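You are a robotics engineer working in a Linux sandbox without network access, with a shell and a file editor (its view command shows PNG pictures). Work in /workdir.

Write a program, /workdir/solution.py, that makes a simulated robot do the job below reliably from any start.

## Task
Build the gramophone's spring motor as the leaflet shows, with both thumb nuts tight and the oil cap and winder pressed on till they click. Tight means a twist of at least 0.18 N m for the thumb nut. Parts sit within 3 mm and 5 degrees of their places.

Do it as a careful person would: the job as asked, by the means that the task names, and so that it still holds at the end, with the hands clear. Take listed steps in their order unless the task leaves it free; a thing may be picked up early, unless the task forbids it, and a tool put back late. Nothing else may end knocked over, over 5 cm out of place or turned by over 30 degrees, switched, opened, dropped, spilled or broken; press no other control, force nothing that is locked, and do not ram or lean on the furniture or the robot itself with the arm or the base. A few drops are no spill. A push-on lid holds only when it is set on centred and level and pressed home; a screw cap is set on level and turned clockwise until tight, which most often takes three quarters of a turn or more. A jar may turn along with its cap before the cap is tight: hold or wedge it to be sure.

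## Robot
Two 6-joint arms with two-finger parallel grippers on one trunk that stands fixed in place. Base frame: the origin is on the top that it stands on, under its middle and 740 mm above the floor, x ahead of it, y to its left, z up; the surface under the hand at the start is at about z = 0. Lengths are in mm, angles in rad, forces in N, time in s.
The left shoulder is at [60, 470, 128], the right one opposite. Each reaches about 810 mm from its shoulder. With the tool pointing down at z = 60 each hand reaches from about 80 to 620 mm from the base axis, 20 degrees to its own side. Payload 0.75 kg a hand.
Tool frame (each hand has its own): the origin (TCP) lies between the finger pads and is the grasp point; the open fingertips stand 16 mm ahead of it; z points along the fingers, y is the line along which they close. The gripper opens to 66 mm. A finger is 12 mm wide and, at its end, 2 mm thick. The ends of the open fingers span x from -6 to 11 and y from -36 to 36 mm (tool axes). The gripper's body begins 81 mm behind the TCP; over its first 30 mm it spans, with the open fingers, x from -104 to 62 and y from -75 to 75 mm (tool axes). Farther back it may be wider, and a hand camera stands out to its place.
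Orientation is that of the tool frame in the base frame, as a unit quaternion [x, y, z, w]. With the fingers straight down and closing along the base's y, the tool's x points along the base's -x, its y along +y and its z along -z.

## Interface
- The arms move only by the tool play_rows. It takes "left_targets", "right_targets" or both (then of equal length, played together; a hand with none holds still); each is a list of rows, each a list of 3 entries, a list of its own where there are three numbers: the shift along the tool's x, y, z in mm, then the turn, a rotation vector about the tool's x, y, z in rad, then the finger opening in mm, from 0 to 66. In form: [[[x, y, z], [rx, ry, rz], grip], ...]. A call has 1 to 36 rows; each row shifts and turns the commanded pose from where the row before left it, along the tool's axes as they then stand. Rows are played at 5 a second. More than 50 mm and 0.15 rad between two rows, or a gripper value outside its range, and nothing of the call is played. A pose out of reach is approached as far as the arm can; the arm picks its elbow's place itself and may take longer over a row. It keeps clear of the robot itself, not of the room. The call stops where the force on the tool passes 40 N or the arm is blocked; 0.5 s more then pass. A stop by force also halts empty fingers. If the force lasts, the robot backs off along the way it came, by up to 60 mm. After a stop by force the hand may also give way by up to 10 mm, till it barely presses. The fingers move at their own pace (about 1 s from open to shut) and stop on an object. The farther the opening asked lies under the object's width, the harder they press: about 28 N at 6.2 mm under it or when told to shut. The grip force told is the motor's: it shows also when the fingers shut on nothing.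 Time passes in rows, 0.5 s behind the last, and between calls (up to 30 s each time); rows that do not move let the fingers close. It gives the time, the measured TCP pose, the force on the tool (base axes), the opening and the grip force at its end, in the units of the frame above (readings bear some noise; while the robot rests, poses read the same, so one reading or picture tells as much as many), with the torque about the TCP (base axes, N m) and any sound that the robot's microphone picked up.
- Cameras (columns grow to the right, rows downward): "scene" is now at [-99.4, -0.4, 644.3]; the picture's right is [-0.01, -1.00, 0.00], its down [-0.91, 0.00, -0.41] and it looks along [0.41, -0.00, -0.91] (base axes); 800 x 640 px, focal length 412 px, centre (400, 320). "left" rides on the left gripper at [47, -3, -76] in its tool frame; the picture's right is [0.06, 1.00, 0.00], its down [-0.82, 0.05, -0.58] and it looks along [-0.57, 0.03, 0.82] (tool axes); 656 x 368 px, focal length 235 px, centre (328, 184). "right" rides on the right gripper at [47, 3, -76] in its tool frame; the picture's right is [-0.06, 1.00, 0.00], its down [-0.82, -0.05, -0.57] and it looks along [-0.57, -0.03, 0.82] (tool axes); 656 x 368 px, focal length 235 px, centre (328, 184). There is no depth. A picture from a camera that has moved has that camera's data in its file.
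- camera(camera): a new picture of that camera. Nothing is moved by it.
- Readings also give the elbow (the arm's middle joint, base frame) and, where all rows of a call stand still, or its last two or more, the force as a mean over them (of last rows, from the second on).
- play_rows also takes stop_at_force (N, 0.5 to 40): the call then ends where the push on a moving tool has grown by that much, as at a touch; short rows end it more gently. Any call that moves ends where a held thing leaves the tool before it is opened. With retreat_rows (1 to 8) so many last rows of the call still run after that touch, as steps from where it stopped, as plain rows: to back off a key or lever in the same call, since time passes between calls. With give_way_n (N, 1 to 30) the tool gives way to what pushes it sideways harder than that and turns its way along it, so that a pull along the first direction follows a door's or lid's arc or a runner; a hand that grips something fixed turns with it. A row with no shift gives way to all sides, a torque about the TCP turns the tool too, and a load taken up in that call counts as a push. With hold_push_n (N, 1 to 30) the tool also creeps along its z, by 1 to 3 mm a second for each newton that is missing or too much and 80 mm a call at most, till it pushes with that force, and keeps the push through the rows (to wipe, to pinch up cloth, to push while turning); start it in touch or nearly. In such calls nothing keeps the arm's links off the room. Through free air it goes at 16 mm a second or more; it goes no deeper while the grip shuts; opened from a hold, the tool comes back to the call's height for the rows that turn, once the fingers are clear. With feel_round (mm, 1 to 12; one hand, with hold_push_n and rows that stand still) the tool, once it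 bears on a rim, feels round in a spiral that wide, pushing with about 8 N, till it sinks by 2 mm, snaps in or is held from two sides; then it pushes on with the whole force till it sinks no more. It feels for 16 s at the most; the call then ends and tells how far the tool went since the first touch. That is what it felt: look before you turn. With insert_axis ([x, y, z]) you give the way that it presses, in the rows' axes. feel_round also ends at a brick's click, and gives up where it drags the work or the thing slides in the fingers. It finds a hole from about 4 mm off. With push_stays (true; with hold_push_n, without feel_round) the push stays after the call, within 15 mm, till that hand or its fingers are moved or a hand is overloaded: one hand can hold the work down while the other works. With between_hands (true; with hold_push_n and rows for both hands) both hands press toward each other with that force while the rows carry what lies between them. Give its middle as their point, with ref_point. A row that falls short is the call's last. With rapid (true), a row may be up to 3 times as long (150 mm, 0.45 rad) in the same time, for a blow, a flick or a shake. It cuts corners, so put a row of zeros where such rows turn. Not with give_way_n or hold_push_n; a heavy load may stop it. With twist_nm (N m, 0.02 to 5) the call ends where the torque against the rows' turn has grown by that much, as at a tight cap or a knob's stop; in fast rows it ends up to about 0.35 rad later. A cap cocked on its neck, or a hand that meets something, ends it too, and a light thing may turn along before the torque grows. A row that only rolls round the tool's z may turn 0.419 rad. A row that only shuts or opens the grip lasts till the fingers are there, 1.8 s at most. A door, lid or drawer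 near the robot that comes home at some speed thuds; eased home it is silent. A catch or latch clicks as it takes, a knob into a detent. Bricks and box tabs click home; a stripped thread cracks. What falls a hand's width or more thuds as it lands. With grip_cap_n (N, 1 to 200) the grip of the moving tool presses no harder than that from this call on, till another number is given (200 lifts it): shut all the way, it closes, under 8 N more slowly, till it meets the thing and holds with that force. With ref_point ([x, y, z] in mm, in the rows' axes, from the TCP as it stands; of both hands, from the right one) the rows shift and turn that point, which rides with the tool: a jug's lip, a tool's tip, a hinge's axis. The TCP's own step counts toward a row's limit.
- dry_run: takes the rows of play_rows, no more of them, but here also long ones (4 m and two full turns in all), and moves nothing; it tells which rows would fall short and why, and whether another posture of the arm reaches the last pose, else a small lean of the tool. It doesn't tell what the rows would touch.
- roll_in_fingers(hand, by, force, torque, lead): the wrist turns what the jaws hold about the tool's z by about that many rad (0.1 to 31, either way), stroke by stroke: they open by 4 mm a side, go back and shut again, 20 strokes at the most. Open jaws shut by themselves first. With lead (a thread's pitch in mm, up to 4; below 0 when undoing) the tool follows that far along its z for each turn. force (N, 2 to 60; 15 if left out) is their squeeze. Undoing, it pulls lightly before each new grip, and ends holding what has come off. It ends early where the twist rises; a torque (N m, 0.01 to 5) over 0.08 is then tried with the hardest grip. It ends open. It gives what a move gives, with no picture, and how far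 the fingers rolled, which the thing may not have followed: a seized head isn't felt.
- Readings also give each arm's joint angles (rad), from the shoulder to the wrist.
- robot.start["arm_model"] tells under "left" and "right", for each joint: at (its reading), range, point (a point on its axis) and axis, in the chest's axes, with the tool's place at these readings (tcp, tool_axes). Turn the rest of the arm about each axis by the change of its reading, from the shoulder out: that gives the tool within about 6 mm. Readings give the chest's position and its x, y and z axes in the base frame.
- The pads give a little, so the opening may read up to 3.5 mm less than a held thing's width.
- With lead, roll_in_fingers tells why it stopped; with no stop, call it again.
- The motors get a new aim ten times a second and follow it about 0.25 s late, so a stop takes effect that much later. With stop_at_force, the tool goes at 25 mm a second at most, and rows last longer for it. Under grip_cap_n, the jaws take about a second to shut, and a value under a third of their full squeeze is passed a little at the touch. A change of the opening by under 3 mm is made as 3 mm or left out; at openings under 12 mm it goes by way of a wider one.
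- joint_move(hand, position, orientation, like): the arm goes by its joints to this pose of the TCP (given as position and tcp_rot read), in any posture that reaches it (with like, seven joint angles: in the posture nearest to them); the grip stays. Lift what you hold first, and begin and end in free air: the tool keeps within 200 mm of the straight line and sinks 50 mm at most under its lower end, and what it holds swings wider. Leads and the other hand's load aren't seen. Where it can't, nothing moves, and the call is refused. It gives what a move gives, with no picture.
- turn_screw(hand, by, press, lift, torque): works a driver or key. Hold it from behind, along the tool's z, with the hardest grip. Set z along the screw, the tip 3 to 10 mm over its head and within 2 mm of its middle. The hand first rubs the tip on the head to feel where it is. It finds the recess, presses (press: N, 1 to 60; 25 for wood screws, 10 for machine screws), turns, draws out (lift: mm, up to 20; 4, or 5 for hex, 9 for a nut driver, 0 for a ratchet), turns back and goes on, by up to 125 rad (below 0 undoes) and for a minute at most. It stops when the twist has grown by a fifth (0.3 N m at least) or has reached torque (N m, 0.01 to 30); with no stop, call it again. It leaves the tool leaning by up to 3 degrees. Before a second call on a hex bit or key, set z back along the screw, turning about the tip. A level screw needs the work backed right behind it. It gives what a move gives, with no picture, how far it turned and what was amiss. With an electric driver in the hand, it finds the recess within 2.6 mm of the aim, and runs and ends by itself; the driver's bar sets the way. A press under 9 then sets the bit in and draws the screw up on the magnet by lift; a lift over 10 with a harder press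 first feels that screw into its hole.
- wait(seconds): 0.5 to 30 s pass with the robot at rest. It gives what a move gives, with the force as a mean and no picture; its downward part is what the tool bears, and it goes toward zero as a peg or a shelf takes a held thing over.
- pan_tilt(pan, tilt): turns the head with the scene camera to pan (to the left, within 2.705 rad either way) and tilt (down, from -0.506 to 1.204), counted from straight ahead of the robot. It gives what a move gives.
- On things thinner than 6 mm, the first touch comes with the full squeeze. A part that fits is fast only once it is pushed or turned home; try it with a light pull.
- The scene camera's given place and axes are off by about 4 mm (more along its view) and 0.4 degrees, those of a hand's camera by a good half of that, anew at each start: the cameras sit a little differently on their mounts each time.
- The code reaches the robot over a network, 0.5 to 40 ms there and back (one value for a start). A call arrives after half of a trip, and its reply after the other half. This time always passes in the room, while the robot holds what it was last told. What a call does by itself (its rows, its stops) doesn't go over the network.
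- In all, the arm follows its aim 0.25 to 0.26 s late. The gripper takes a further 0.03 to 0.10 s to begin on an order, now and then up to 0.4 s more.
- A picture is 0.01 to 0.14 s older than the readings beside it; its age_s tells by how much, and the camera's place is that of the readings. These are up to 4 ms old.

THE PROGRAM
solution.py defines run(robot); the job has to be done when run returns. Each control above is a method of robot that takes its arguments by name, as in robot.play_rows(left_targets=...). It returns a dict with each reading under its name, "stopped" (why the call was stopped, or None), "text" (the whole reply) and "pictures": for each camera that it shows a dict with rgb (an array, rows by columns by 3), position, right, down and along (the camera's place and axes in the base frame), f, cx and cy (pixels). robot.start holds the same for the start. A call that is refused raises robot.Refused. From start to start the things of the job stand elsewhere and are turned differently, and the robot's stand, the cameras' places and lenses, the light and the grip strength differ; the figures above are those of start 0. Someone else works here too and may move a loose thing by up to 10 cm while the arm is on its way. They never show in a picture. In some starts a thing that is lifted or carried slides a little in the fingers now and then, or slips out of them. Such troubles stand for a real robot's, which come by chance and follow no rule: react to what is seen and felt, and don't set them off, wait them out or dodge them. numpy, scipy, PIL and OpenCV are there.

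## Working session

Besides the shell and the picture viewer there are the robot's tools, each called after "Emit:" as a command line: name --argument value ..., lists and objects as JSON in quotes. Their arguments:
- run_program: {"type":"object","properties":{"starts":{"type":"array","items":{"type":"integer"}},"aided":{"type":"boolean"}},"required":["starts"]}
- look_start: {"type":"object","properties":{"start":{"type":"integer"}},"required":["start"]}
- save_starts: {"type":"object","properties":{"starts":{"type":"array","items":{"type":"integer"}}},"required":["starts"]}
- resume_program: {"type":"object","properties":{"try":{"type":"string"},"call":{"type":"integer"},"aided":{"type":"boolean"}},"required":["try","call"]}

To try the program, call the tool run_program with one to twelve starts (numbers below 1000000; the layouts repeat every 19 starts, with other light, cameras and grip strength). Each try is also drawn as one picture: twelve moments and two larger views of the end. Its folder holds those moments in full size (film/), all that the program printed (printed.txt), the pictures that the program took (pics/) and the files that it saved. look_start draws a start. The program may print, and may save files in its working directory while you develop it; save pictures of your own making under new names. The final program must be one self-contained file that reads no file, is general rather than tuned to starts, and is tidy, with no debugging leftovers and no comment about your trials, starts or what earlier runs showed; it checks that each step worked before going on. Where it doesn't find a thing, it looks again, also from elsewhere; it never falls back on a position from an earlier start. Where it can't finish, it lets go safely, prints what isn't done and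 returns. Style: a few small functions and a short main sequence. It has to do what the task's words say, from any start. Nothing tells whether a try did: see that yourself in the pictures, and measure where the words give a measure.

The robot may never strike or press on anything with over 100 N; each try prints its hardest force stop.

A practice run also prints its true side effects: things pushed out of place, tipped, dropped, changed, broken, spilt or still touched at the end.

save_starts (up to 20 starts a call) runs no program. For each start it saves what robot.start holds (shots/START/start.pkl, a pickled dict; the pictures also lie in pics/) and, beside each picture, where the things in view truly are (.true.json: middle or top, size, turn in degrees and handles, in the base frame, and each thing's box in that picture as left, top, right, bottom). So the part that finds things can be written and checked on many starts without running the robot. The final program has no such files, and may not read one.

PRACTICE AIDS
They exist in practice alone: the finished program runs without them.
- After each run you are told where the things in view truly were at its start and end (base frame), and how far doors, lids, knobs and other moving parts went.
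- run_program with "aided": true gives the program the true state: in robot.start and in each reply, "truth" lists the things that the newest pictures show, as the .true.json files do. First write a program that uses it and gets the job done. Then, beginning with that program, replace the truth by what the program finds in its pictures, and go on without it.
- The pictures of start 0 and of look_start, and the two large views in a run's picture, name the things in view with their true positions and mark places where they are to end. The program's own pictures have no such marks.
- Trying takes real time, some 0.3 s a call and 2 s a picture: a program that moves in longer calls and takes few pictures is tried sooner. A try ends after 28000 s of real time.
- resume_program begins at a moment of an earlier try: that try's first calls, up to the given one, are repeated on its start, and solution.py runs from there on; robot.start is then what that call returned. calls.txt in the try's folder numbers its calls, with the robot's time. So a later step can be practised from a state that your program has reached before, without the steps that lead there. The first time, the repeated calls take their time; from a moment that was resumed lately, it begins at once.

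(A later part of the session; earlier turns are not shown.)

Emit:
run_program --starts '[42,44,45,46,48,49,50,52,53,54,55,56]' --aided true

```text
start 42: the program ran to its end; ended at 1197 s after 1038 calls; force stops 0; side effects: none; picture: runs/023_start42/film.png
truly, at the start (base frame, mm): fibre wheel middle [57.0, 289.0, 19.0], turned 77.0 degrees; spring barrel middle [150.0, 250.0, 13.0], turned -134.0 degrees; brass wheel middle [290.0, 173.0, 32.0], turned 109.0 degrees; ratchet middle [100.0, -31.0, 8.0], turned 42.0 degrees; governor middle [51.0, 219.0, 20.0], turned -154.0 degrees; motor bridge middle [195.0, -251.0, 27.0], turned -99.0 degrees; pillar middle [398.0, -46.0, 21.0], turned -158.0 degrees; rubber cushion middle [390.0, 60.0, 5.0], turned 130.0 degrees; pillar middle [99.0, -172.0, 21.0], turned 179.0 degrees; rubber cushion middle [18.0, -191.0, 5.0], turned 11.0 degrees; turntable hub middle [328.0, -53.0, 9.0], turned -63.0 degrees; thumb nut middle [104.0, -234.0, 7.0], turned -142.0 degrees; thumb nut middle [80.0, -114.0, 7.0], turned -27.0 degrees; oil cap middle [341.0, 36.0, 9.0], turned -46.0 degrees; winder middle [34.0, -281.0, 9.0], turned -142.0 degrees; leaflet middle [533.0, 39.0, 133.0], turned -91.0 degrees
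truly, at the end (base frame, mm): fibre wheel middle [200.0, -23.0, 37.0], turned 78.0 degrees; spring barrel middle [200.0, 45.0, 31.0], turned -146.0 degrees; brass wheel middle [200.0, 9.0, 38.0], turned 65.0 degrees; governor middle [201.0, -55.0, 38.0], turned -158.0 degrees; motor bridge middle [200.0, 0.0, 64.0], turned -90.0 degrees; pillar middle [200.0, 90.0, 39.0], turned 157.0 degrees; pillar middle [200.0, -90.0, 39.0], turned -158.0 degrees; rubber cushion middle [200.0, -90.0, 73.0], turned -7.0 degrees; turntable hub middle [200.0, -23.0, 77.0], turned -32.0 degrees; thumb nut middle [200.0, -90.0, 84.0], turned -154.0 degrees; thumb nut middle [200.0, 90.0, 84.0], turned -138.0 degrees; oil cap middle [200.0, -53.0, 78.0], turned -120.0 degrees; winder middle [200.0, 45.0, 89.0], turned 90.0 degrees; wheel board middle [283.0, 239.0, 13.0], turned -73.0 degrees; bridge rest middle [195.0, -251.0, 11.0], turned -99.0 degrees; mug middle [570.0, -530.0, 48.0], turned -78.0 degrees
SETBACK rubber cushion the rubber cushion isn't where it was seen
SETBACK oil cap the oil cap isn't where it was seen

start 44: the program ran to its end; ended at 1148 s after 968 calls; force stops 0; side effects: none; picture: runs/023_start44/film.png
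truly, at the start (base frame, mm): fibre wheel middle [55.0, 123.0, 19.0], turned -164.0 degrees; spring barrel middle [79.0, 316.0, 13.0], turned 143.0 degrees; brass wheel middle [359.0, 337.0, 20.0], turned -47.0 degrees; ratchet middle [53.0, -71.0, 8.0], turned -15.0 degrees; governor middle [42.0, 216.0, 20.0], turned 125.0 degrees; motor bridge middle [282.0, -232.0, 27.0], turned -90.0 degrees; pillar middle [315.0, 29.0, 21.0], turned 84.0 degrees; rubber cushion middle [95.0, -344.0, 5.0], turned 56.0 degrees; pillar middle [107.0, -252.0, 21.0], turned 109.0 degrees; rubber cushion middle [392.0, 140.0, 5.0], turned 66.0 degrees; turntable hub middle [162.0, 339.0, 9.0], turned 34.0 degrees; thumb nut middle [408.0, -224.0, 7.0], turned -110.0 degrees; thumb nut middle [197.0, -240.0, 7.0], turned 56.0 degrees; oil cap middle [125.0, -173.0, 9.0], turned 25.0 degrees; winder middle [297.0, 138.0, 9.0], turned -70.0 degrees; bridge rest middle [282.0, -232.0, 11.0], turned -90.0 degrees
truly, at the end (base frame, mm): fibre wheel middle [200.0, 27.0, 37.0], turned -178.0 degrees; spring barrel middle [200.0, 95.0, 31.0], turned 136.0 degrees; brass wheel middle [200.0, 59.0, 38.0], turned -102.0 degrees; governor middle [198.0, -5.0, 38.0], turned 128.0 degrees; motor bridge middle [199.0, 49.0, 64.0], turned -90.0 degrees; pillar middle [200.0, 140.0, 39.0], turned 56.0 degrees; rubber cushion middle [200.0, -40.0, 73.0], turned -13.0 degrees; pillar middle [199.0, -40.0, 39.0], turned 124.0 degrees; turntable hub middle [200.0, 27.0, 77.0], turned 14.0 degrees; thumb nut middle [200.0, 140.0, 84.0], turned -122.0 degrees; thumb nut middle [200.0, -40.0, 84.0], turned 60.0 degrees; oil cap middle [200.0, -3.0, 78.0], turned 40.0 degrees; winder middle [200.0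, 95.0, 89.0], turned 90.0 degrees; wheel board middle [296.0, 313.0, 13.0], turned -79.0 degrees; bridge rest middle [282.0, -232.0, 11.0], turned -90.0 degrees; mug middle [570.0, -480.0, 48.0], turned -78.0 degrees
SETBACK brass wheel stopped in row 3 (left hand): the held thing left the tool; the comman

start 45: the program ran to its end; ended at 1242 s after 1100 calls; force stops 0; side effects: none; picture: runs/023_start45/film.png
truly, at the start (base frame, mm): fibre wheel middle [60.0, 118.0, 19.0], turned 108.0 degrees; spring barrel middle [370.0, 277.0, 13.0], turned -176.0 degrees; brass wheel middle [331.0, 175.0, 20.0], turned -7.0 degrees; ratchet middle [66.0, 314.0, 8.0], turned -157.0 degrees; governor middle [205.0, 340.0, 20.0], turned -174.0 degrees; motor bridge middle [223.0, -321.0, 27.0], turned -109.0 degrees; pillar middle [364.0, 72.0, 21.0], turned 18.0 degrees; rubber cushion middle [78.0, -344.0, 5.0], turned -135.0 degrees; pillar middle [301.0, -73.0, 21.0], turned -52.0 degrees; rubber cushion middle [462.0, -281.0, 5.0], turned 29.0 degrees; turntable hub middle [98.0, 31.0, 9.0], turned -166.0 degrees; thumb nut middle [-7.0, -263.0, 7.0], turned -160.0 degrees; thumb nut middle [78.0, -24.0, 7.0], turned -172.0 degrees; oil cap middle [167.0, 239.0, 9.0], turned -164.0 degrees; winder middle [351.0, -178.0, 9.0], turned -10.0 degrees; leaflet middle [532.0, 49.0, 133.0], turned -91.0 degrees
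truly, at the end (base frame, mm): fibre wheel middle [200.0, -23.0, 37.0], turned 108.0 degrees; spring barrel middle [200.0, 45.0, 31.0], turned 124.0 degrees; brass wheel middle [199.0, 9.0, 38.0], turned -51.0 degrees; governor middle [198.0, -56.0, 38.0], turned 142.0 degrees; motor bridge middle [200.0, -1.0, 64.0], turned -90.0 degrees; pillar middle [200.0, 90.0, 39.0], turned -23.0 degrees; rubber cushion middle [199.0, -90.0, 73.0], turned 157.0 degrees; pillar middle [199.0, -91.0, 39.0], turned -23.0 degrees; turntable hub middle [199.0, -24.0, 77.0], turned -121.0 degrees; thumb nut middle [200.0, -90.0, 84.0], turned 150.0 degrees; thumb nut middle [200.0, 90.0, 84.0], turned -170.0 degrees; oil cap middle [200.0, -53.0, 78.0], turned 166.0 degrees; winder middle [200.0, 45.0, 89.0], turned 90.0 degrees; bridge rest middle [223.0, -321.0, 11.0], turned -109.0 degrees; wheel board middle [276.0, 263.0, 13.0], turned -88.0 degrees; mug middle [570.0, -530.0, 48.0], turned -78.0 degrees

start 46: the program ran to its end; ended at 876 s after 636 calls; force stops 0; side effects: none; picture: runs/023_start46/film.png
truly, at the start (base frame, mm): fibre wheel middle [329.0, 70.0, 19.0], turned -62.0 degrees; spring barrel middle [177.0, 212.0, 13.0], turned 92.0 degrees; brass wheel middle [45.0, 204.0, 20.0], turned 115.0 degrees; ratchet middle [67.0, 182.0, 8.0], turned 171.0 degrees; governor middle [345.0, 279.0, 20.0], turned -115.0 degrees; motor bridge middle [269.0, -284.0, 27.0], turned -89.0 degrees; pillar middle [318.0, -60.0, 21.0], turned -74.0 degrees; rubber cushion middle [105.0, -197.0, 5.0], turned 116.0 degrees; pillar middle [359.0, -313.0, 21.0], turned 66.0 degrees; rubber cushion middle [55.0, 69.0, 5.0], turned -37.0 degrees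; turntable hub middle [130.0, 345.0, 9.0], turned -131.0 degrees; thumb nut middle [170.0, -159.0, 7.0], turned 128.0 degrees; thumb nut middle [320.0, -122.0, 7.0], turned 64.0 degrees; oil cap middle [203.0, -239.0, 9.0], turned -3.0 degrees; winder middle [80.0, -58.0, 9.0], turned -92.0 degrees; wheel board middle [280.0, 245.0, 13.0], turned -90.0 degrees
truly, at the end (base frame, mm): fibre wheel middle [200.0, -23.0, 37.0], turned -93.0 degrees; spring barrel middle [200.0, 45.0, 31.0], turned 64.0 degrees; brass wheel middle [200.0, 9.0, 38.0], turned -99.0 degrees; ratchet middle [200.0, 45.0, 51.0], turned 6.0 degrees; governor middle [202.0, -55.0, 38.0], turned -136.0 degrees; motor bridge middle [200.0, 1.0, 65.0], turned -90.0 degrees; pillar middle [200.0, 90.0, 39.0], turned -107.0 degrees; rubber cushion middle [105.0, -197.0, 5.0], turned 116.0 degrees; pillar middle [200.0, -90.0, 39.0], turned 123.0 degrees; rubber cushion middle [55.0, 69.0, 5.0], turned -37.0 degrees; turntable hub middle [130.0, 345.0, 9.0], turned -131.0 degrees; thumb nut middle [170.0, -159.0, 7.0], turned 128.0 degrees; thumb nut middle [320.0, -122.0, 7.0], turned 64.0 degrees; oil cap middle [203.0, -239.0, 9.0], turned -3.0 degrees; winder middle [80.0, -58.0, 9.0], turned -92.0 degrees; bridge rest middle [269.0, -284.0, 11.0], turned -89.0 degrees
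SETBACK spring barrel stopped in row 3 (left hand): the held thing left the tool; the comman
SETBACK motor bridge it isn't on its post
SETBACK motor bridge it can't be seen or got at
SETBACK motor bridge it can't be seen or got at
SETBACK motor bridge it can't be seen or got at
SETBACK motor bridge it can't be seen or got at
SETBACK motor bridge it can't be seen or got at
SETBACK motor bridge it can't be seen or got at
SETBACK motor bridge it can't be seen or got at
SETBACK motor bridge it can't be seen or got at
SETBACK motor bridge it can't be seen or got at
SETBACK motor bridge it can't be seen or got at
SETBACK motor bridge it can't be seen or got at
SETBACK motor bridge it can't be seen or got at
SETBACK motor bridge it can't be seen or got at
           ~~~~~~~~~^^^^^^^^
  File "/workdir/job.py", line 790, in carry_out
    raise Setback(f"{step.name} on post {step.post + 1}: {trouble or 'it never got into the right hand'}")
core.Setback: motor bridge on post 4: it can't be seen or got at

start 48: the program ran to its end; ended at 1120 s after 959 calls; force stops 0; side effects: none; picture: runs/023_start48/film.png
truly, at the start (base frame, mm): fibre wheel middle [182.0, 199.0, 19.0], turned 37.0 degrees; spring barrel middle [373.0, 363.0, 13.0], turned -1.0 degrees; brass wheel middle [330.0, 127.0, 20.0], turned -18.0 degrees; ratchet middle [111.0, -78.0, 8.0], turned -34.0 degrees; governor middle [206.0, 268.0, 20.0], turned -176.0 degrees; motor bridge middle [256.0, -269.0, 27.0], turned -94.0 degrees; pillar middle [373.0, -18.0, 21.0], turned -102.0 degrees; rubber cushion middle [324.0, -223.0, 5.0], turned 152.0 degrees; pillar middle [117.0, -274.0, 21.0], turned -149.0 degrees; rubber cushion middle [287.0, -13.0, 5.0], turned 38.0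 degrees; turntable hub middle [63.0, 203.0, 9.0], turned -42.0 degrees; thumb nut middle [92.0, -331.0, 7.0], turned 70.0 degrees; thumb nut middle [332.0, 60.0, 7.0], turned 31.0 degrees; oil cap middle [176.0, 357.0, 9.0], turned -87.0 degrees; winder middle [368.0, -94.0, 9.0], turned 80.0 degrees; leaflet middle [519.0, -52.0, 133.0], turned -85.0 degrees
truly, at the end (base frame, mm): fibre wheel middle [200.0, -23.0, 37.0], turned 8.0 degrees; spring barrel middle [200.0, 45.0, 31.0], turned -76.0 degrees; brass wheel middle [200.0, 9.0, 38.0], turned -64.0 degrees; governor middle [199.0, -56.0, 38.0], turned 156.0 degrees; motor bridge middle [200.0, 0.0, 64.0], turned -90.0 degrees; pillar middle [200.0, 90.0, 39.0], turned -171.0 degrees; rubber cushion middle [200.0, -90.0, 73.0], turned -113.0 degrees; pillar middle [200.0, -90.0, 39.0], turned -132.0 degrees; turntable hub middle [200.0, -23.0, 77.0], turned -44.0 degrees; thumb nut middle [200.0, -90.0, 84.0], turned -2.0 degrees; thumb nut middle [200.0, 90.0, 84.0], turned -30.0 degrees; oil cap middle [200.0, -53.0, 78.0], turned -132.0 degrees; winder middle [200.0, 45.0, 89.0], turned 90.0 degrees; bridge rest middle [256.0, -269.0, 11.0], turned -94.0 degrees; wheel board middle [280.0, 245.0, 13.0], turned -90.0 degrees; mug middle [570.0, -530.0, 48.0], turned -78.0 degrees

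start 49: the program ran to its end; ended at 1401 s after 1201 calls; force stops 0; side effects: none; picture: runs/023_start49/film.png
truly, at the start (base frame, mm): fibre wheel middle [40.0, 166.0, 19.0], turned 3.0 degrees; spring barrel middle [119.0, 320.0, 13.0], turned 143.0 degrees; brass wheel middle [225.0, 283.0, 20.0], turned 123.0 degrees; ratchet middle [176.0, 173.0, 8.0], turned -135.0 degrees; governor middle [342.0, 298.0, 20.0], turned -20.0 degrees; motor bridge middle [278.0, -251.0, 27.0], turned -70.0 degrees; pillar middle [414.0, -314.0, 21.0], turned 15.0 degrees; rubber cushion middle [290.0, -56.0, 5.0], turned 52.0 degrees; pillar middle [78.0, -209.0, 21.0], turned 6.0 degrees; rubber cushion middle [78.0, -346.0, 5.0], turned 73.0 degrees; turntable hub middle [110.0, 184.0, 9.0], turned -144.0 degrees; thumb nut middle [174.0, -281.0, 7.0], turned 110.0 degrees; thumb nut middle [-5.0, -167.0, 7.0], turned -175.0 degrees; oil cap middle [105.0, 74.0, 9.0], turned 159.0 degrees; winder middle [170.0, -377.0, 9.0], turned 125.0 degrees; bridge rest middle [278.0, -251.0, 11.0], turned -70.0 degrees
truly, at the end (base frame, mm): fibre wheel middle [199.0, -22.0, 37.0], turned 4.0 degrees; spring barrel middle [199.0, 46.0, 31.0], turned 128.0 degrees; brass wheel middle [199.0, 9.0, 38.0], turned 77.0 degrees; governor middle [200.0, -56.0, 38.0], turned 178.0 degrees; motor bridge middle [200.0, 1.0, 64.0], turned -90.0 degrees; pillar middle [200.0, -89.0, 39.0], turned 69.0 degrees; pillar middle [199.0, 91.0, 39.0], turned -57.0 degrees; rubber cushion middle [200.0, -90.0, 73.0], turned -24.0 degrees; turntable hub middle [200.0, -23.0, 77.0], turned -161.0 degrees; thumb nut middle [200.0, -90.0, 84.0], turned 103.0 degrees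; thumb nut middle [199.0, 90.0, 84.0], turned 81.0 degrees; oil cap middle [200.0, -53.0, 78.0], turned 159.0 degrees; winder middle [199.0, 45.0, 89.0], turned 90.0 degrees; bridge rest middle [278.0, -251.0, 11.0], turned -70.0 degrees; wheel board middle [280.0, 245.0, 13.0], turned -90.0 degrees; mug middle [570.0, -530.0, 48.0], turned -78.0 degrees
SETBACK governor the governor isn't where it was seen

start 50: the program ran to its end; ended at 1054 s after 909 calls; force stops 0; side effects: none; picture: runs/023_start50/film.png
truly, at the start (base frame, mm): fibre wheel middle [484.0, 301.0, 19.0], turned 157.0 degrees; spring barrel middle [93.0, 254.0, 13.0], turned -56.0 degrees; brass wheel middle [9.0, 250.0, 20.0], turned -20.0 degrees; ratchet middle [155.0, 329.0, 8.0], turned -138.0 degrees; governor middle [198.0, 428.0, 20.0], turned 38.0 degrees; motor bridge middle [287.0, -231.0, 27.0], turned -92.0 degrees; pillar middle [153.0, -301.0, 21.0], turned 100.0 degrees; rubber cushion middle [422.0, -291.0, 5.0], turned 156.0 degrees; pillar middle [81.0, -5.0, 21.0], turned -23.0 degrees; rubber cushion middle [390.0, 48.0, 5.0], turned 51.0 degrees; turntable hub middle [127.0, -161.0, 9.0], turned -4.0 degrees; thumb nut middle [313.0, 155.0, 7.0], turned 7.0 degrees; thumb nut middle [296.0, -63.0, 7.0], turned 76.0 degrees; oil cap middle [182.0, -140.0, 9.0], turned -54.0 degrees; winder middle [54.0, -247.0, 9.0], turned 123.0 degrees; leaflet middle [534.0, -1.0, 133.0], turned -95.0 degrees
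truly, at the end (base frame, mm): fibre wheel middle [200.0, 27.0, 37.0], turned 8.0 degrees; spring barrel middle [200.0, 95.0, 31.0], turned -72.0 degrees; brass wheel middle [200.0, 59.0, 38.0], turned -6.0 degrees; governor middle [202.0, -2.0, 38.0], turned -68.0 degrees; motor bridge middle [200.0, 50.0, 64.0], turned -90.0 degrees; pillar middle [200.0, -40.0, 39.0], turned 111.0 degrees; rubber cushion middle [200.0, -40.0, 73.0], turned -112.0 degrees; pillar middle [200.0, 140.0, 39.0], turned -42.0 degrees; turntable hub middle [200.0, 27.0, 77.0], turned 18.0 degrees; thumb nut middle [200.0, 140.0, 84.0], turned -66.0 degrees; thumb nut middle [200.0, -40.0, 84.0], turned 108.0 degrees; oil cap middle [200.0, -3.0, 78.0], turned -37.0 degrees; winder middle [200.0, 95.0, 89.0], turned 90.0 degrees; wheel board middle [280.0, 295.0, 13.0], turned -90.0 degrees; bridge rest middle [287.0, -231.0, 11.0], turned -92.0 degrees; mug middle [570.0, -480.0, 48.0], turned -78.0 degrees
SETBACK turntable hub stopped in row 3 (right hand): the held thing left the tool; the comma

start 52: the program ran to its end; ended at 821 s after 607 calls; force stops 0; side effects: none; picture: runs/023_start52/film.png
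truly, at the start (base frame, mm): fibre wheel middle [9.0, 198.0, 19.0], turned -161.0 degrees; spring barrel middle [61.0, 276.0, 13.0], turned -99.0 degrees; brass wheel middle [115.0, 198.0, 20.0], turned -53.0 degrees; ratchet middle [75.0, 130.0, 8.0], turned -21.0 degrees; governor middle [334.0, 334.0, 20.0], turned 83.0 degrees; motor bridge middle [325.0, -280.0, 27.0], turned -93.0 degrees; pillar middle [245.0, -310.0, 21.0], turned 168.0 degrees; rubber cushion middle [362.0, 12.0, 5.0], turned 89.0 degrees; pillar middle [130.0, -334.0, 21.0], turned 19.0 degrees; rubber cushion middle [64.0, -161.0, 5.0], turned 112.0 degrees; turntable hub middle [142.0, -287.0, 9.0], turned 118.0 degrees; thumb nut middle [196.0, -397.0, 7.0], turned 21.0 degrees; thumb nut middle [244.0, -152.0, 7.0], turned -61.0 degrees; oil cap middle [125.0, -192.0, 9.0], turned -135.0 degrees; winder middle [334.0, -51.0, 9.0], turned -48.0 degrees; leaflet middle [525.0, 40.0, 133.0], turned -95.0 degrees
truly, at the end (base frame, mm): fibre wheel middle [200.0, -23.0, 37.0], turned -145.0 degrees; spring barrel middle [200.0, 45.0, 31.0], turned -104.0 degrees; brass wheel middle [12.0, 169.0, 20.0], turned -63.0 degrees; ratchet middle [200.0, 45.0, 51.0], turned -20.0 degrees; governor middle [334.0, 334.0, 20.0], turned 83.0 degrees; motor bridge middle [325.0, -280.0, 27.0], turned -93.0 degrees; pillar middle [245.0, -310.0, 21.0], turned 168.0 degrees; rubber cushion middle [362.0, 12.0, 5.0], turned 89.0 degrees; pillar middle [130.0, -334.0, 21.0], turned 19.0 degrees; rubber cushion middle [64.0, -161.0, 5.0], turned 112.0 degrees; turntable hub middle [142.0, -287.0, 9.0], turned 118.0 degrees; thumb nut middle [196.0, -397.0, 7.0], turned 21.0 degrees; thumb nut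 middle [244.0, -152.0, 7.0], turned -61.0 degrees; oil cap middle [125.0, -192.0, 9.0], turned -135.0 degrees; winder middle [334.0, -51.0, 9.0], turned -48.0 degrees; bridge rest middle [325.0, -280.0, 11.0], turned -93.0 degrees
SETBACK brass wheel the brass wheel isn't where it was seen
SETBACK brass wheel the fingers didn't get the brass wheel
SETBACK brass wheel the fingers didn't get the brass wheel
SETBACK brass wheel the fingers didn't get the brass wheel
SETBACK brass wheel the fingers didn't get the brass wheel
SETBACK brass wheel the fingers didn't get the brass wheel
SETBACK brass wheel the fingers didn't get the brass wheel
SETBACK brass wheel the fingers didn't get the brass wheel
SETBACK brass wheel the fingers didn't get the brass wheel
SETBACK brass wheel the fingers didn't get the brass wheel
SETBACK brass wheel the fingers didn't get the brass wheel
SETBACK brass wheel the fingers didn't get the brass wheel
SETBACK brass wheel the fingers didn't get the brass wheel
SETBACK brass wheel the fingers didn't get the brass wheel
~~~~~~~~~^^^^^^^^
  File "/workdir/job.py", line 790, in carry_out
    raise Setback(f"{step.name} on post {step.post + 1}: {trouble or 'it never got into the right hand'}")
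core.Setback: brass wheel on post 3: the fingers didn't get the brass wheel

start 53: the program ran to its end; ended at 1151 s after 995 calls; force stops 0; side effects: none; picture: runs/023_start53/film.png
truly, at the start (base frame, mm): fibre wheel middle [82.0, 141.0, 19.0], turned -162.0 degrees; spring barrel middle [193.0, 183.0, 13.0], turned -133.0 degrees; brass wheel middle [304.0, 329.0, 32.0], turned -154.0 degrees; ratchet middle [287.0, 152.0, 8.0], turned -123.0 degrees; governor middle [66.0, 277.0, 20.0], turned 55.0 degrees; motor bridge middle [295.0, -276.0, 27.0], turned -90.0 degrees; pillar middle [109.0, -343.0, 21.0], turned 92.0 degrees; rubber cushion middle [360.0, -245.0, 5.0], turned 114.0 degrees; pillar middle [20.0, -102.0, 21.0], turned -94.0 degrees; rubber cushion middle [284.0, -127.0, 5.0], turned -23.0 degrees; turntable hub middle [373.0, -46.0, 9.0], turned -51.0 degrees; thumb nut middle [103.0, -97.0, 7.0], turned -60.0 degrees; thumb nut middle [325.0, 12.0, 7.0], turned 76.0 degrees; oil cap middle [19.0, -198.0, 9.0], turned -49.0 degrees; winder middle [326.0, 81.0, 9.0], turned 161.0 degrees; leaflet middle [513.0, 43.0, 133.0], turned -90.0 degrees
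truly, at the end (base frame, mm): fibre wheel middle [200.0, -23.0, 37.0], turned -163.0 degrees; spring barrel middle [200.0, 45.0, 31.0], turned -164.0 degrees; brass wheel middle [200.0, 9.0, 38.0], turned 146.0 degrees; governor middle [198.0, -52.0, 38.0], turned 61.0 degrees; motor bridge middle [199.0, 0.0, 64.0], turned -90.0 degrees; pillar middle [200.0, -90.0, 39.0], turned 113.0 degrees; pillar middle [200.0, 90.0, 39.0], turned -135.0 degrees; turntable hub middle [200.0, -23.0, 77.0], turned -111.0 degrees; thumb nut middle [200.0, -90.0, 84.0], turned -34.0 degrees; thumb nut middle [200.0, 90.0, 84.0], turned 16.0 degrees; oil cap middle [200.0, -53.0, 78.0], turned -64.0 degrees; winder middle [200.0, 45.0, 89.0], turned 90.0 degrees; bridge rest middle [295.0, -276.0, 11.0], turned -90.0 degrees; wheel board middle [322.0, 264.0, 13.0], turned -88.0 degrees; mug middle [570.0, -530.0, 48.0], turned -78.0 degrees

start 54: the program ran to its end; ended at 1306 s after 1144 calls; force stops 0; side effects: none; picture: runs/023_start54/film.png
truly, at the start (base frame, mm): fibre wheel middle [135.0, 237.0, 19.0], turned -161.0 degrees; spring barrel middle [182.0, 360.0, 13.0], turned -177.0 degrees; brass wheel middle [91.0, 133.0, 20.0], turned -153.0 degrees; ratchet middle [197.0, 186.0, 8.0], turned 119.0 degrees; governor middle [9.0, 205.0, 20.0], turned -172.0 degrees; motor bridge middle [254.0, -301.0, 27.0], turned -98.0 degrees; pillar middle [88.0, -275.0, 21.0], turned 33.0 degrees; rubber cushion middle [336.0, -47.0, 5.0], turned 87.0 degrees; pillar middle [2.0, -106.0, 21.0], turned 1.0 degrees; rubber cushion middle [337.0, -6.0, 5.0], turned -92.0 degrees; turntable hub middle [121.0, -199.0, 9.0], turned -85.0 degrees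; thumb nut middle [156.0, -321.0, 7.0], turned 19.0 degrees; thumb nut middle [43.0, -195.0, 7.0], turned -83.0 degrees; oil cap middle [319.0, 72.0, 9.0], turned 82.0 degrees; winder middle [354.0, -267.0, 9.0], turned 74.0 degrees; leaflet middle [494.0, 49.0, 133.0], turned -93.0 degrees
truly, at the end (base frame, mm): fibre wheel middle [200.0, -23.0, 37.0], turned -173.0 degrees; spring barrel middle [200.0, 45.0, 31.0], turned 137.0 degrees; brass wheel middle [200.0, 9.0, 38.0], turned -153.0 degrees; governor middle [201.0, -55.0, 38.0], turned -157.0 degrees; motor bridge middle [199.0, 0.0, 64.0], turned -90.0 degrees; pillar middle [200.0, -90.0, 39.0], turned 49.0 degrees; rubber cushion middle [199.0, -90.0, 73.0], turned 78.0 degrees; pillar middle [200.0, 90.0, 39.0], turned 23.0 degrees; turntable hub middle [200.0, -23.0, 77.0], turned -72.0 degrees; thumb nut middle [200.0, -90.0, 84.0], turned 20.0 degrees; thumb nut middle [200.0, 90.0, 84.0], turned -175.0 degrees; oil cap middle [200.0, -53.0, 78.0], turned 54.0 degrees; winder middle [200.0, 45.0, 89.0], turned 90.0 degrees; bridge rest middle [254.0, -301.0, 11.0], turned -98.0 degrees; wheel board middle [280.0, 245.0, 13.0], turned -90.0 degrees; mug middle [570.0, -530.0, 48.0], turned -78.0 degrees
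SETBACK ratchet the ratchet isn't where it was seen

start 55: the program ran to its end; ended at 1326 s after 1064 calls; force stops 0; side effects: none; picture: runs/023_start55/film.png
truly, at the start (base frame, mm): fibre wheel middle [111.0, 309.0, 19.0], turned -115.0 degrees; spring barrel middle [33.0, 219.0, 13.0], turned -122.0 degrees; brass wheel middle [314.0, 298.0, 20.0], turned 116.0 degrees; ratchet middle [93.0, 112.0, 8.0], turned 127.0 degrees; governor middle [364.0, 141.0, 20.0], turned -172.0 degrees; motor bridge middle [285.0, -265.0, 27.0], turned -90.0 degrees; pillar middle [53.0, -110.0, 21.0], turned 36.0 degrees; rubber cushion middle [148.0, -254.0, 5.0], turned -90.0 degrees; pillar middle [112.0, -206.0, 21.0], turned -12.0 degrees; rubber cushion middle [88.0, -248.0, 5.0], turned 59.0 degrees; turntable hub middle [291.0, 95.0, 9.0], turned -112.0 degrees; thumb nut middle [358.0, -42.0, 7.0], turned -8.0 degrees; thumb nut middle [9.0, -237.0, 7.0], turned 131.0 degrees; oil cap middle [308.0, 47.0, 9.0], turned 49.0 degrees; winder middle [95.0, -2.0, 9.0], turned -11.0 degrees; leaflet middle [507.0, -17.0, 133.0], turned -89.0 degrees
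truly, at the end (base frame, mm): fibre wheel middle [200.0, -23.0, 37.0], turned -130.0 degrees; spring barrel middle [200.0, 46.0, 31.0], turned -170.0 degrees; brass wheel middle [200.0, 10.0, 38.0], turned 56.0 degrees; governor middle [200.0, -55.0, 38.0], turned -177.0 degrees; motor bridge middle [200.0, 1.0, 64.0], turned -90.0 degrees; pillar middle [200.0, 91.0, 39.0], turned -23.0 degrees; rubber cushion middle [134.0, -118.0, 5.0], turned -56.0 degrees; pillar middle [200.0, -89.0, 39.0], turned 3.0 degrees; turntable hub middle [200.0, -22.0, 78.0], turned -171.0 degrees; thumb nut middle [200.0, 91.0, 84.0], turned -100.0 degrees; thumb nut middle [200.0, -89.0, 84.0], turned 79.0 degrees; oil cap middle [200.0, -52.0, 78.0], turned -26.0 degrees; winder middle [200.0, 46.0, 89.0], turned 90.0 degrees; bridge rest middle [285.0, -265.0, 11.0], turned -90.0 degrees; wheel board middle [219.0, 239.0, 13.0], turned -115.0 degrees; mug middle [570.0, -530.0, 48.0], turned -78.0 degrees
SETBACK spring barrel the spring barrel isn't where it was seen
SETBACK winder the hands can't meet
SETBACK oil cap the oil cap isn't where it was seen
SETBACK oil cap the oil cap isn't where it was seen

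start 56: the program ran to its end; ended at 3175 s after 2052 calls; force stops 0; side effects: none; picture: runs/023_start56/film.png
truly, at the start (base frame, mm): fibre wheel middle [260.0, 401.0, 19.0], turned 73.0 degrees; spring barrel middle [164.0, 239.0, 13.0], turned -33.0 degrees; brass wheel middle [352.0, 100.0, 20.0], turned -40.0 degrees; ratchet middle [101.0, 167.0, 8.0], turned 103.0 degrees; governor middle [304.0, 268.0, 32.0], turned -148.0 degrees; motor bridge middle [305.0, -275.0, 27.0], turned -85.0 degrees; pillar middle [378.0, 6.0, 21.0], turned 81.0 degrees; rubber cushion middle [313.0, 35.0, 5.0], turned -32.0 degrees; pillar middle [318.0, -67.0, 21.0], turned -55.0 degrees; rubber cushion middle [175.0, -250.0, 5.0], turned 49.0 degrees; turntable hub middle [25.0, -122.0, 9.0], turned -45.0 degrees; thumb nut middle [76.0, -303.0, 7.0], turned 180.0 degrees; thumb nut middle [55.0, -255.0, 7.0], turned -165.0 degrees; oil cap middle [128.0, -298.0, 9.0], turned -170.0 degrees; winder middle [169.0, -176.0, 9.0], turned -32.0 degrees; leaflet middle [514.0, -70.0, 133.0], turned -88.0 degrees
truly, at the end (base frame, mm): fibre wheel middle [200.0, -21.0, 37.0], turned -6.0 degrees; spring barrel middle [200.0, 47.0, 31.0], turned -63.0 degrees; brass wheel middle [200.0, 10.0, 38.0], turned -85.0 degrees; ratchet middle [199.0, 47.0, 51.0], turned 88.0 degrees; governor middle [158.0, -46.0, 27.0], turned 32.0 degrees; motor bridge middle [305.0, -275.0, 27.0], turned -85.0 degrees; pillar middle [378.0, 6.0, 21.0], turned 81.0 degrees; rubber cushion middle [313.0, 35.0, 5.0], turned -32.0 degrees; pillar middle [298.0, -15.0, 21.0], turned 4.0 degrees; rubber cushion middle [103.0, -137.0, 5.0], turned 62.0 degrees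; turntable hub middle [101.0, 11.0, 9.0], turned 0.0 degrees; thumb nut middle [328.0, -77.0, 7.0], turned 100.0 degrees; thumb nut middle [101.0, -48.0, 7.0], turned 131.0 degrees; oil cap middle [296.0, -123.0, 9.0], turned -149.0 degrees; winder middle [192.0, -168.0, 9.0], turned 156.0 degrees; motor bed middle [200.0, 1.0, 48.0], turned -90.0 degrees
SETBACK governor the governor slipped out of the fingers
SETBACK governor it isn't on its post
SETBACK governor it can't be seen or got at
               ~~~~~~~~~^^^^^^^^
  File "/workdir/job.py", line 790, in carry_out
    raise Setback(f"{step.name} on post {step.post + 1}: {trouble or 'it never got into the right hand'}")
core.Setback: governor on post 5: it can't be seen or got at
```

```bash
cd /workdir; ls; wc -l *.py
```

```text
__pycache__
a1.py
a10.py
a11.py
a12.py
a13.py
a14.py
a15.py
a16.py
a17.py
a18.py
a19.py
a2.py
a20.py
a21.py
a22.py
a23.py
a24.py
a25.py
a26.py
a27.py
a28.py
a3.py
a4.py
a5.py
a6.py
a7.py
a8.py
a9.py
b1.py
b2.py
b3.py
b4.py
b5.py
b6.py
c1.py
c2.py
c3.py
c4.py
c5.py
c6.py
c7.py
c8.py
calib.py
core.py
data.py
dev.py
exp10.py
job.py
kin.py
lg.sh
mont.py
parts.py
pics
pv.py
rep.py
resume.txt
room.py
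runs
shots
show.py
solution.py
start0
vis.py
w
    11 a1.py
    25 a10.py
    40 a11.py
    41 a12.py
    23 a13.py
    17 a14.py
    56 a15.py
    31 a16.py
    15 a17.py
    33 a18.py
    29 a19.py
    22 a2.py
    27 a20.py
    20 a21.py
    36 a22.py
     8 a23.py
     8 a24.py
    31 a25.py
    12 a26.py
    32 a27.py
    17 a28.py
    15 a3.py
    39 a4.py
    15 a5.py
    53 a6.py
    22 a7.py
    27 a8.py
    14 a9.py
    14 b1.py
    21 b2.py
    16 b3.py
    28 b4.py
    19 b5.py
    12 b6.py
    20 c1.py
    19 c2.py
    18 c3.py
    22 c4.py
    13 c5.py
    23 c6.py
    36 c7.py
    13 c8.py
    57 calib.py
   475 core.py
    11 data.py
    30 dev.py
    54 exp10.py
   790 job.py
    24 kin.py
    12 mont.py
   255 parts.py
     8 pv.py
    18 rep.py
   178 room.py
    11 show.py
    28 solution.py
    56 vis.py
  3000 total
```

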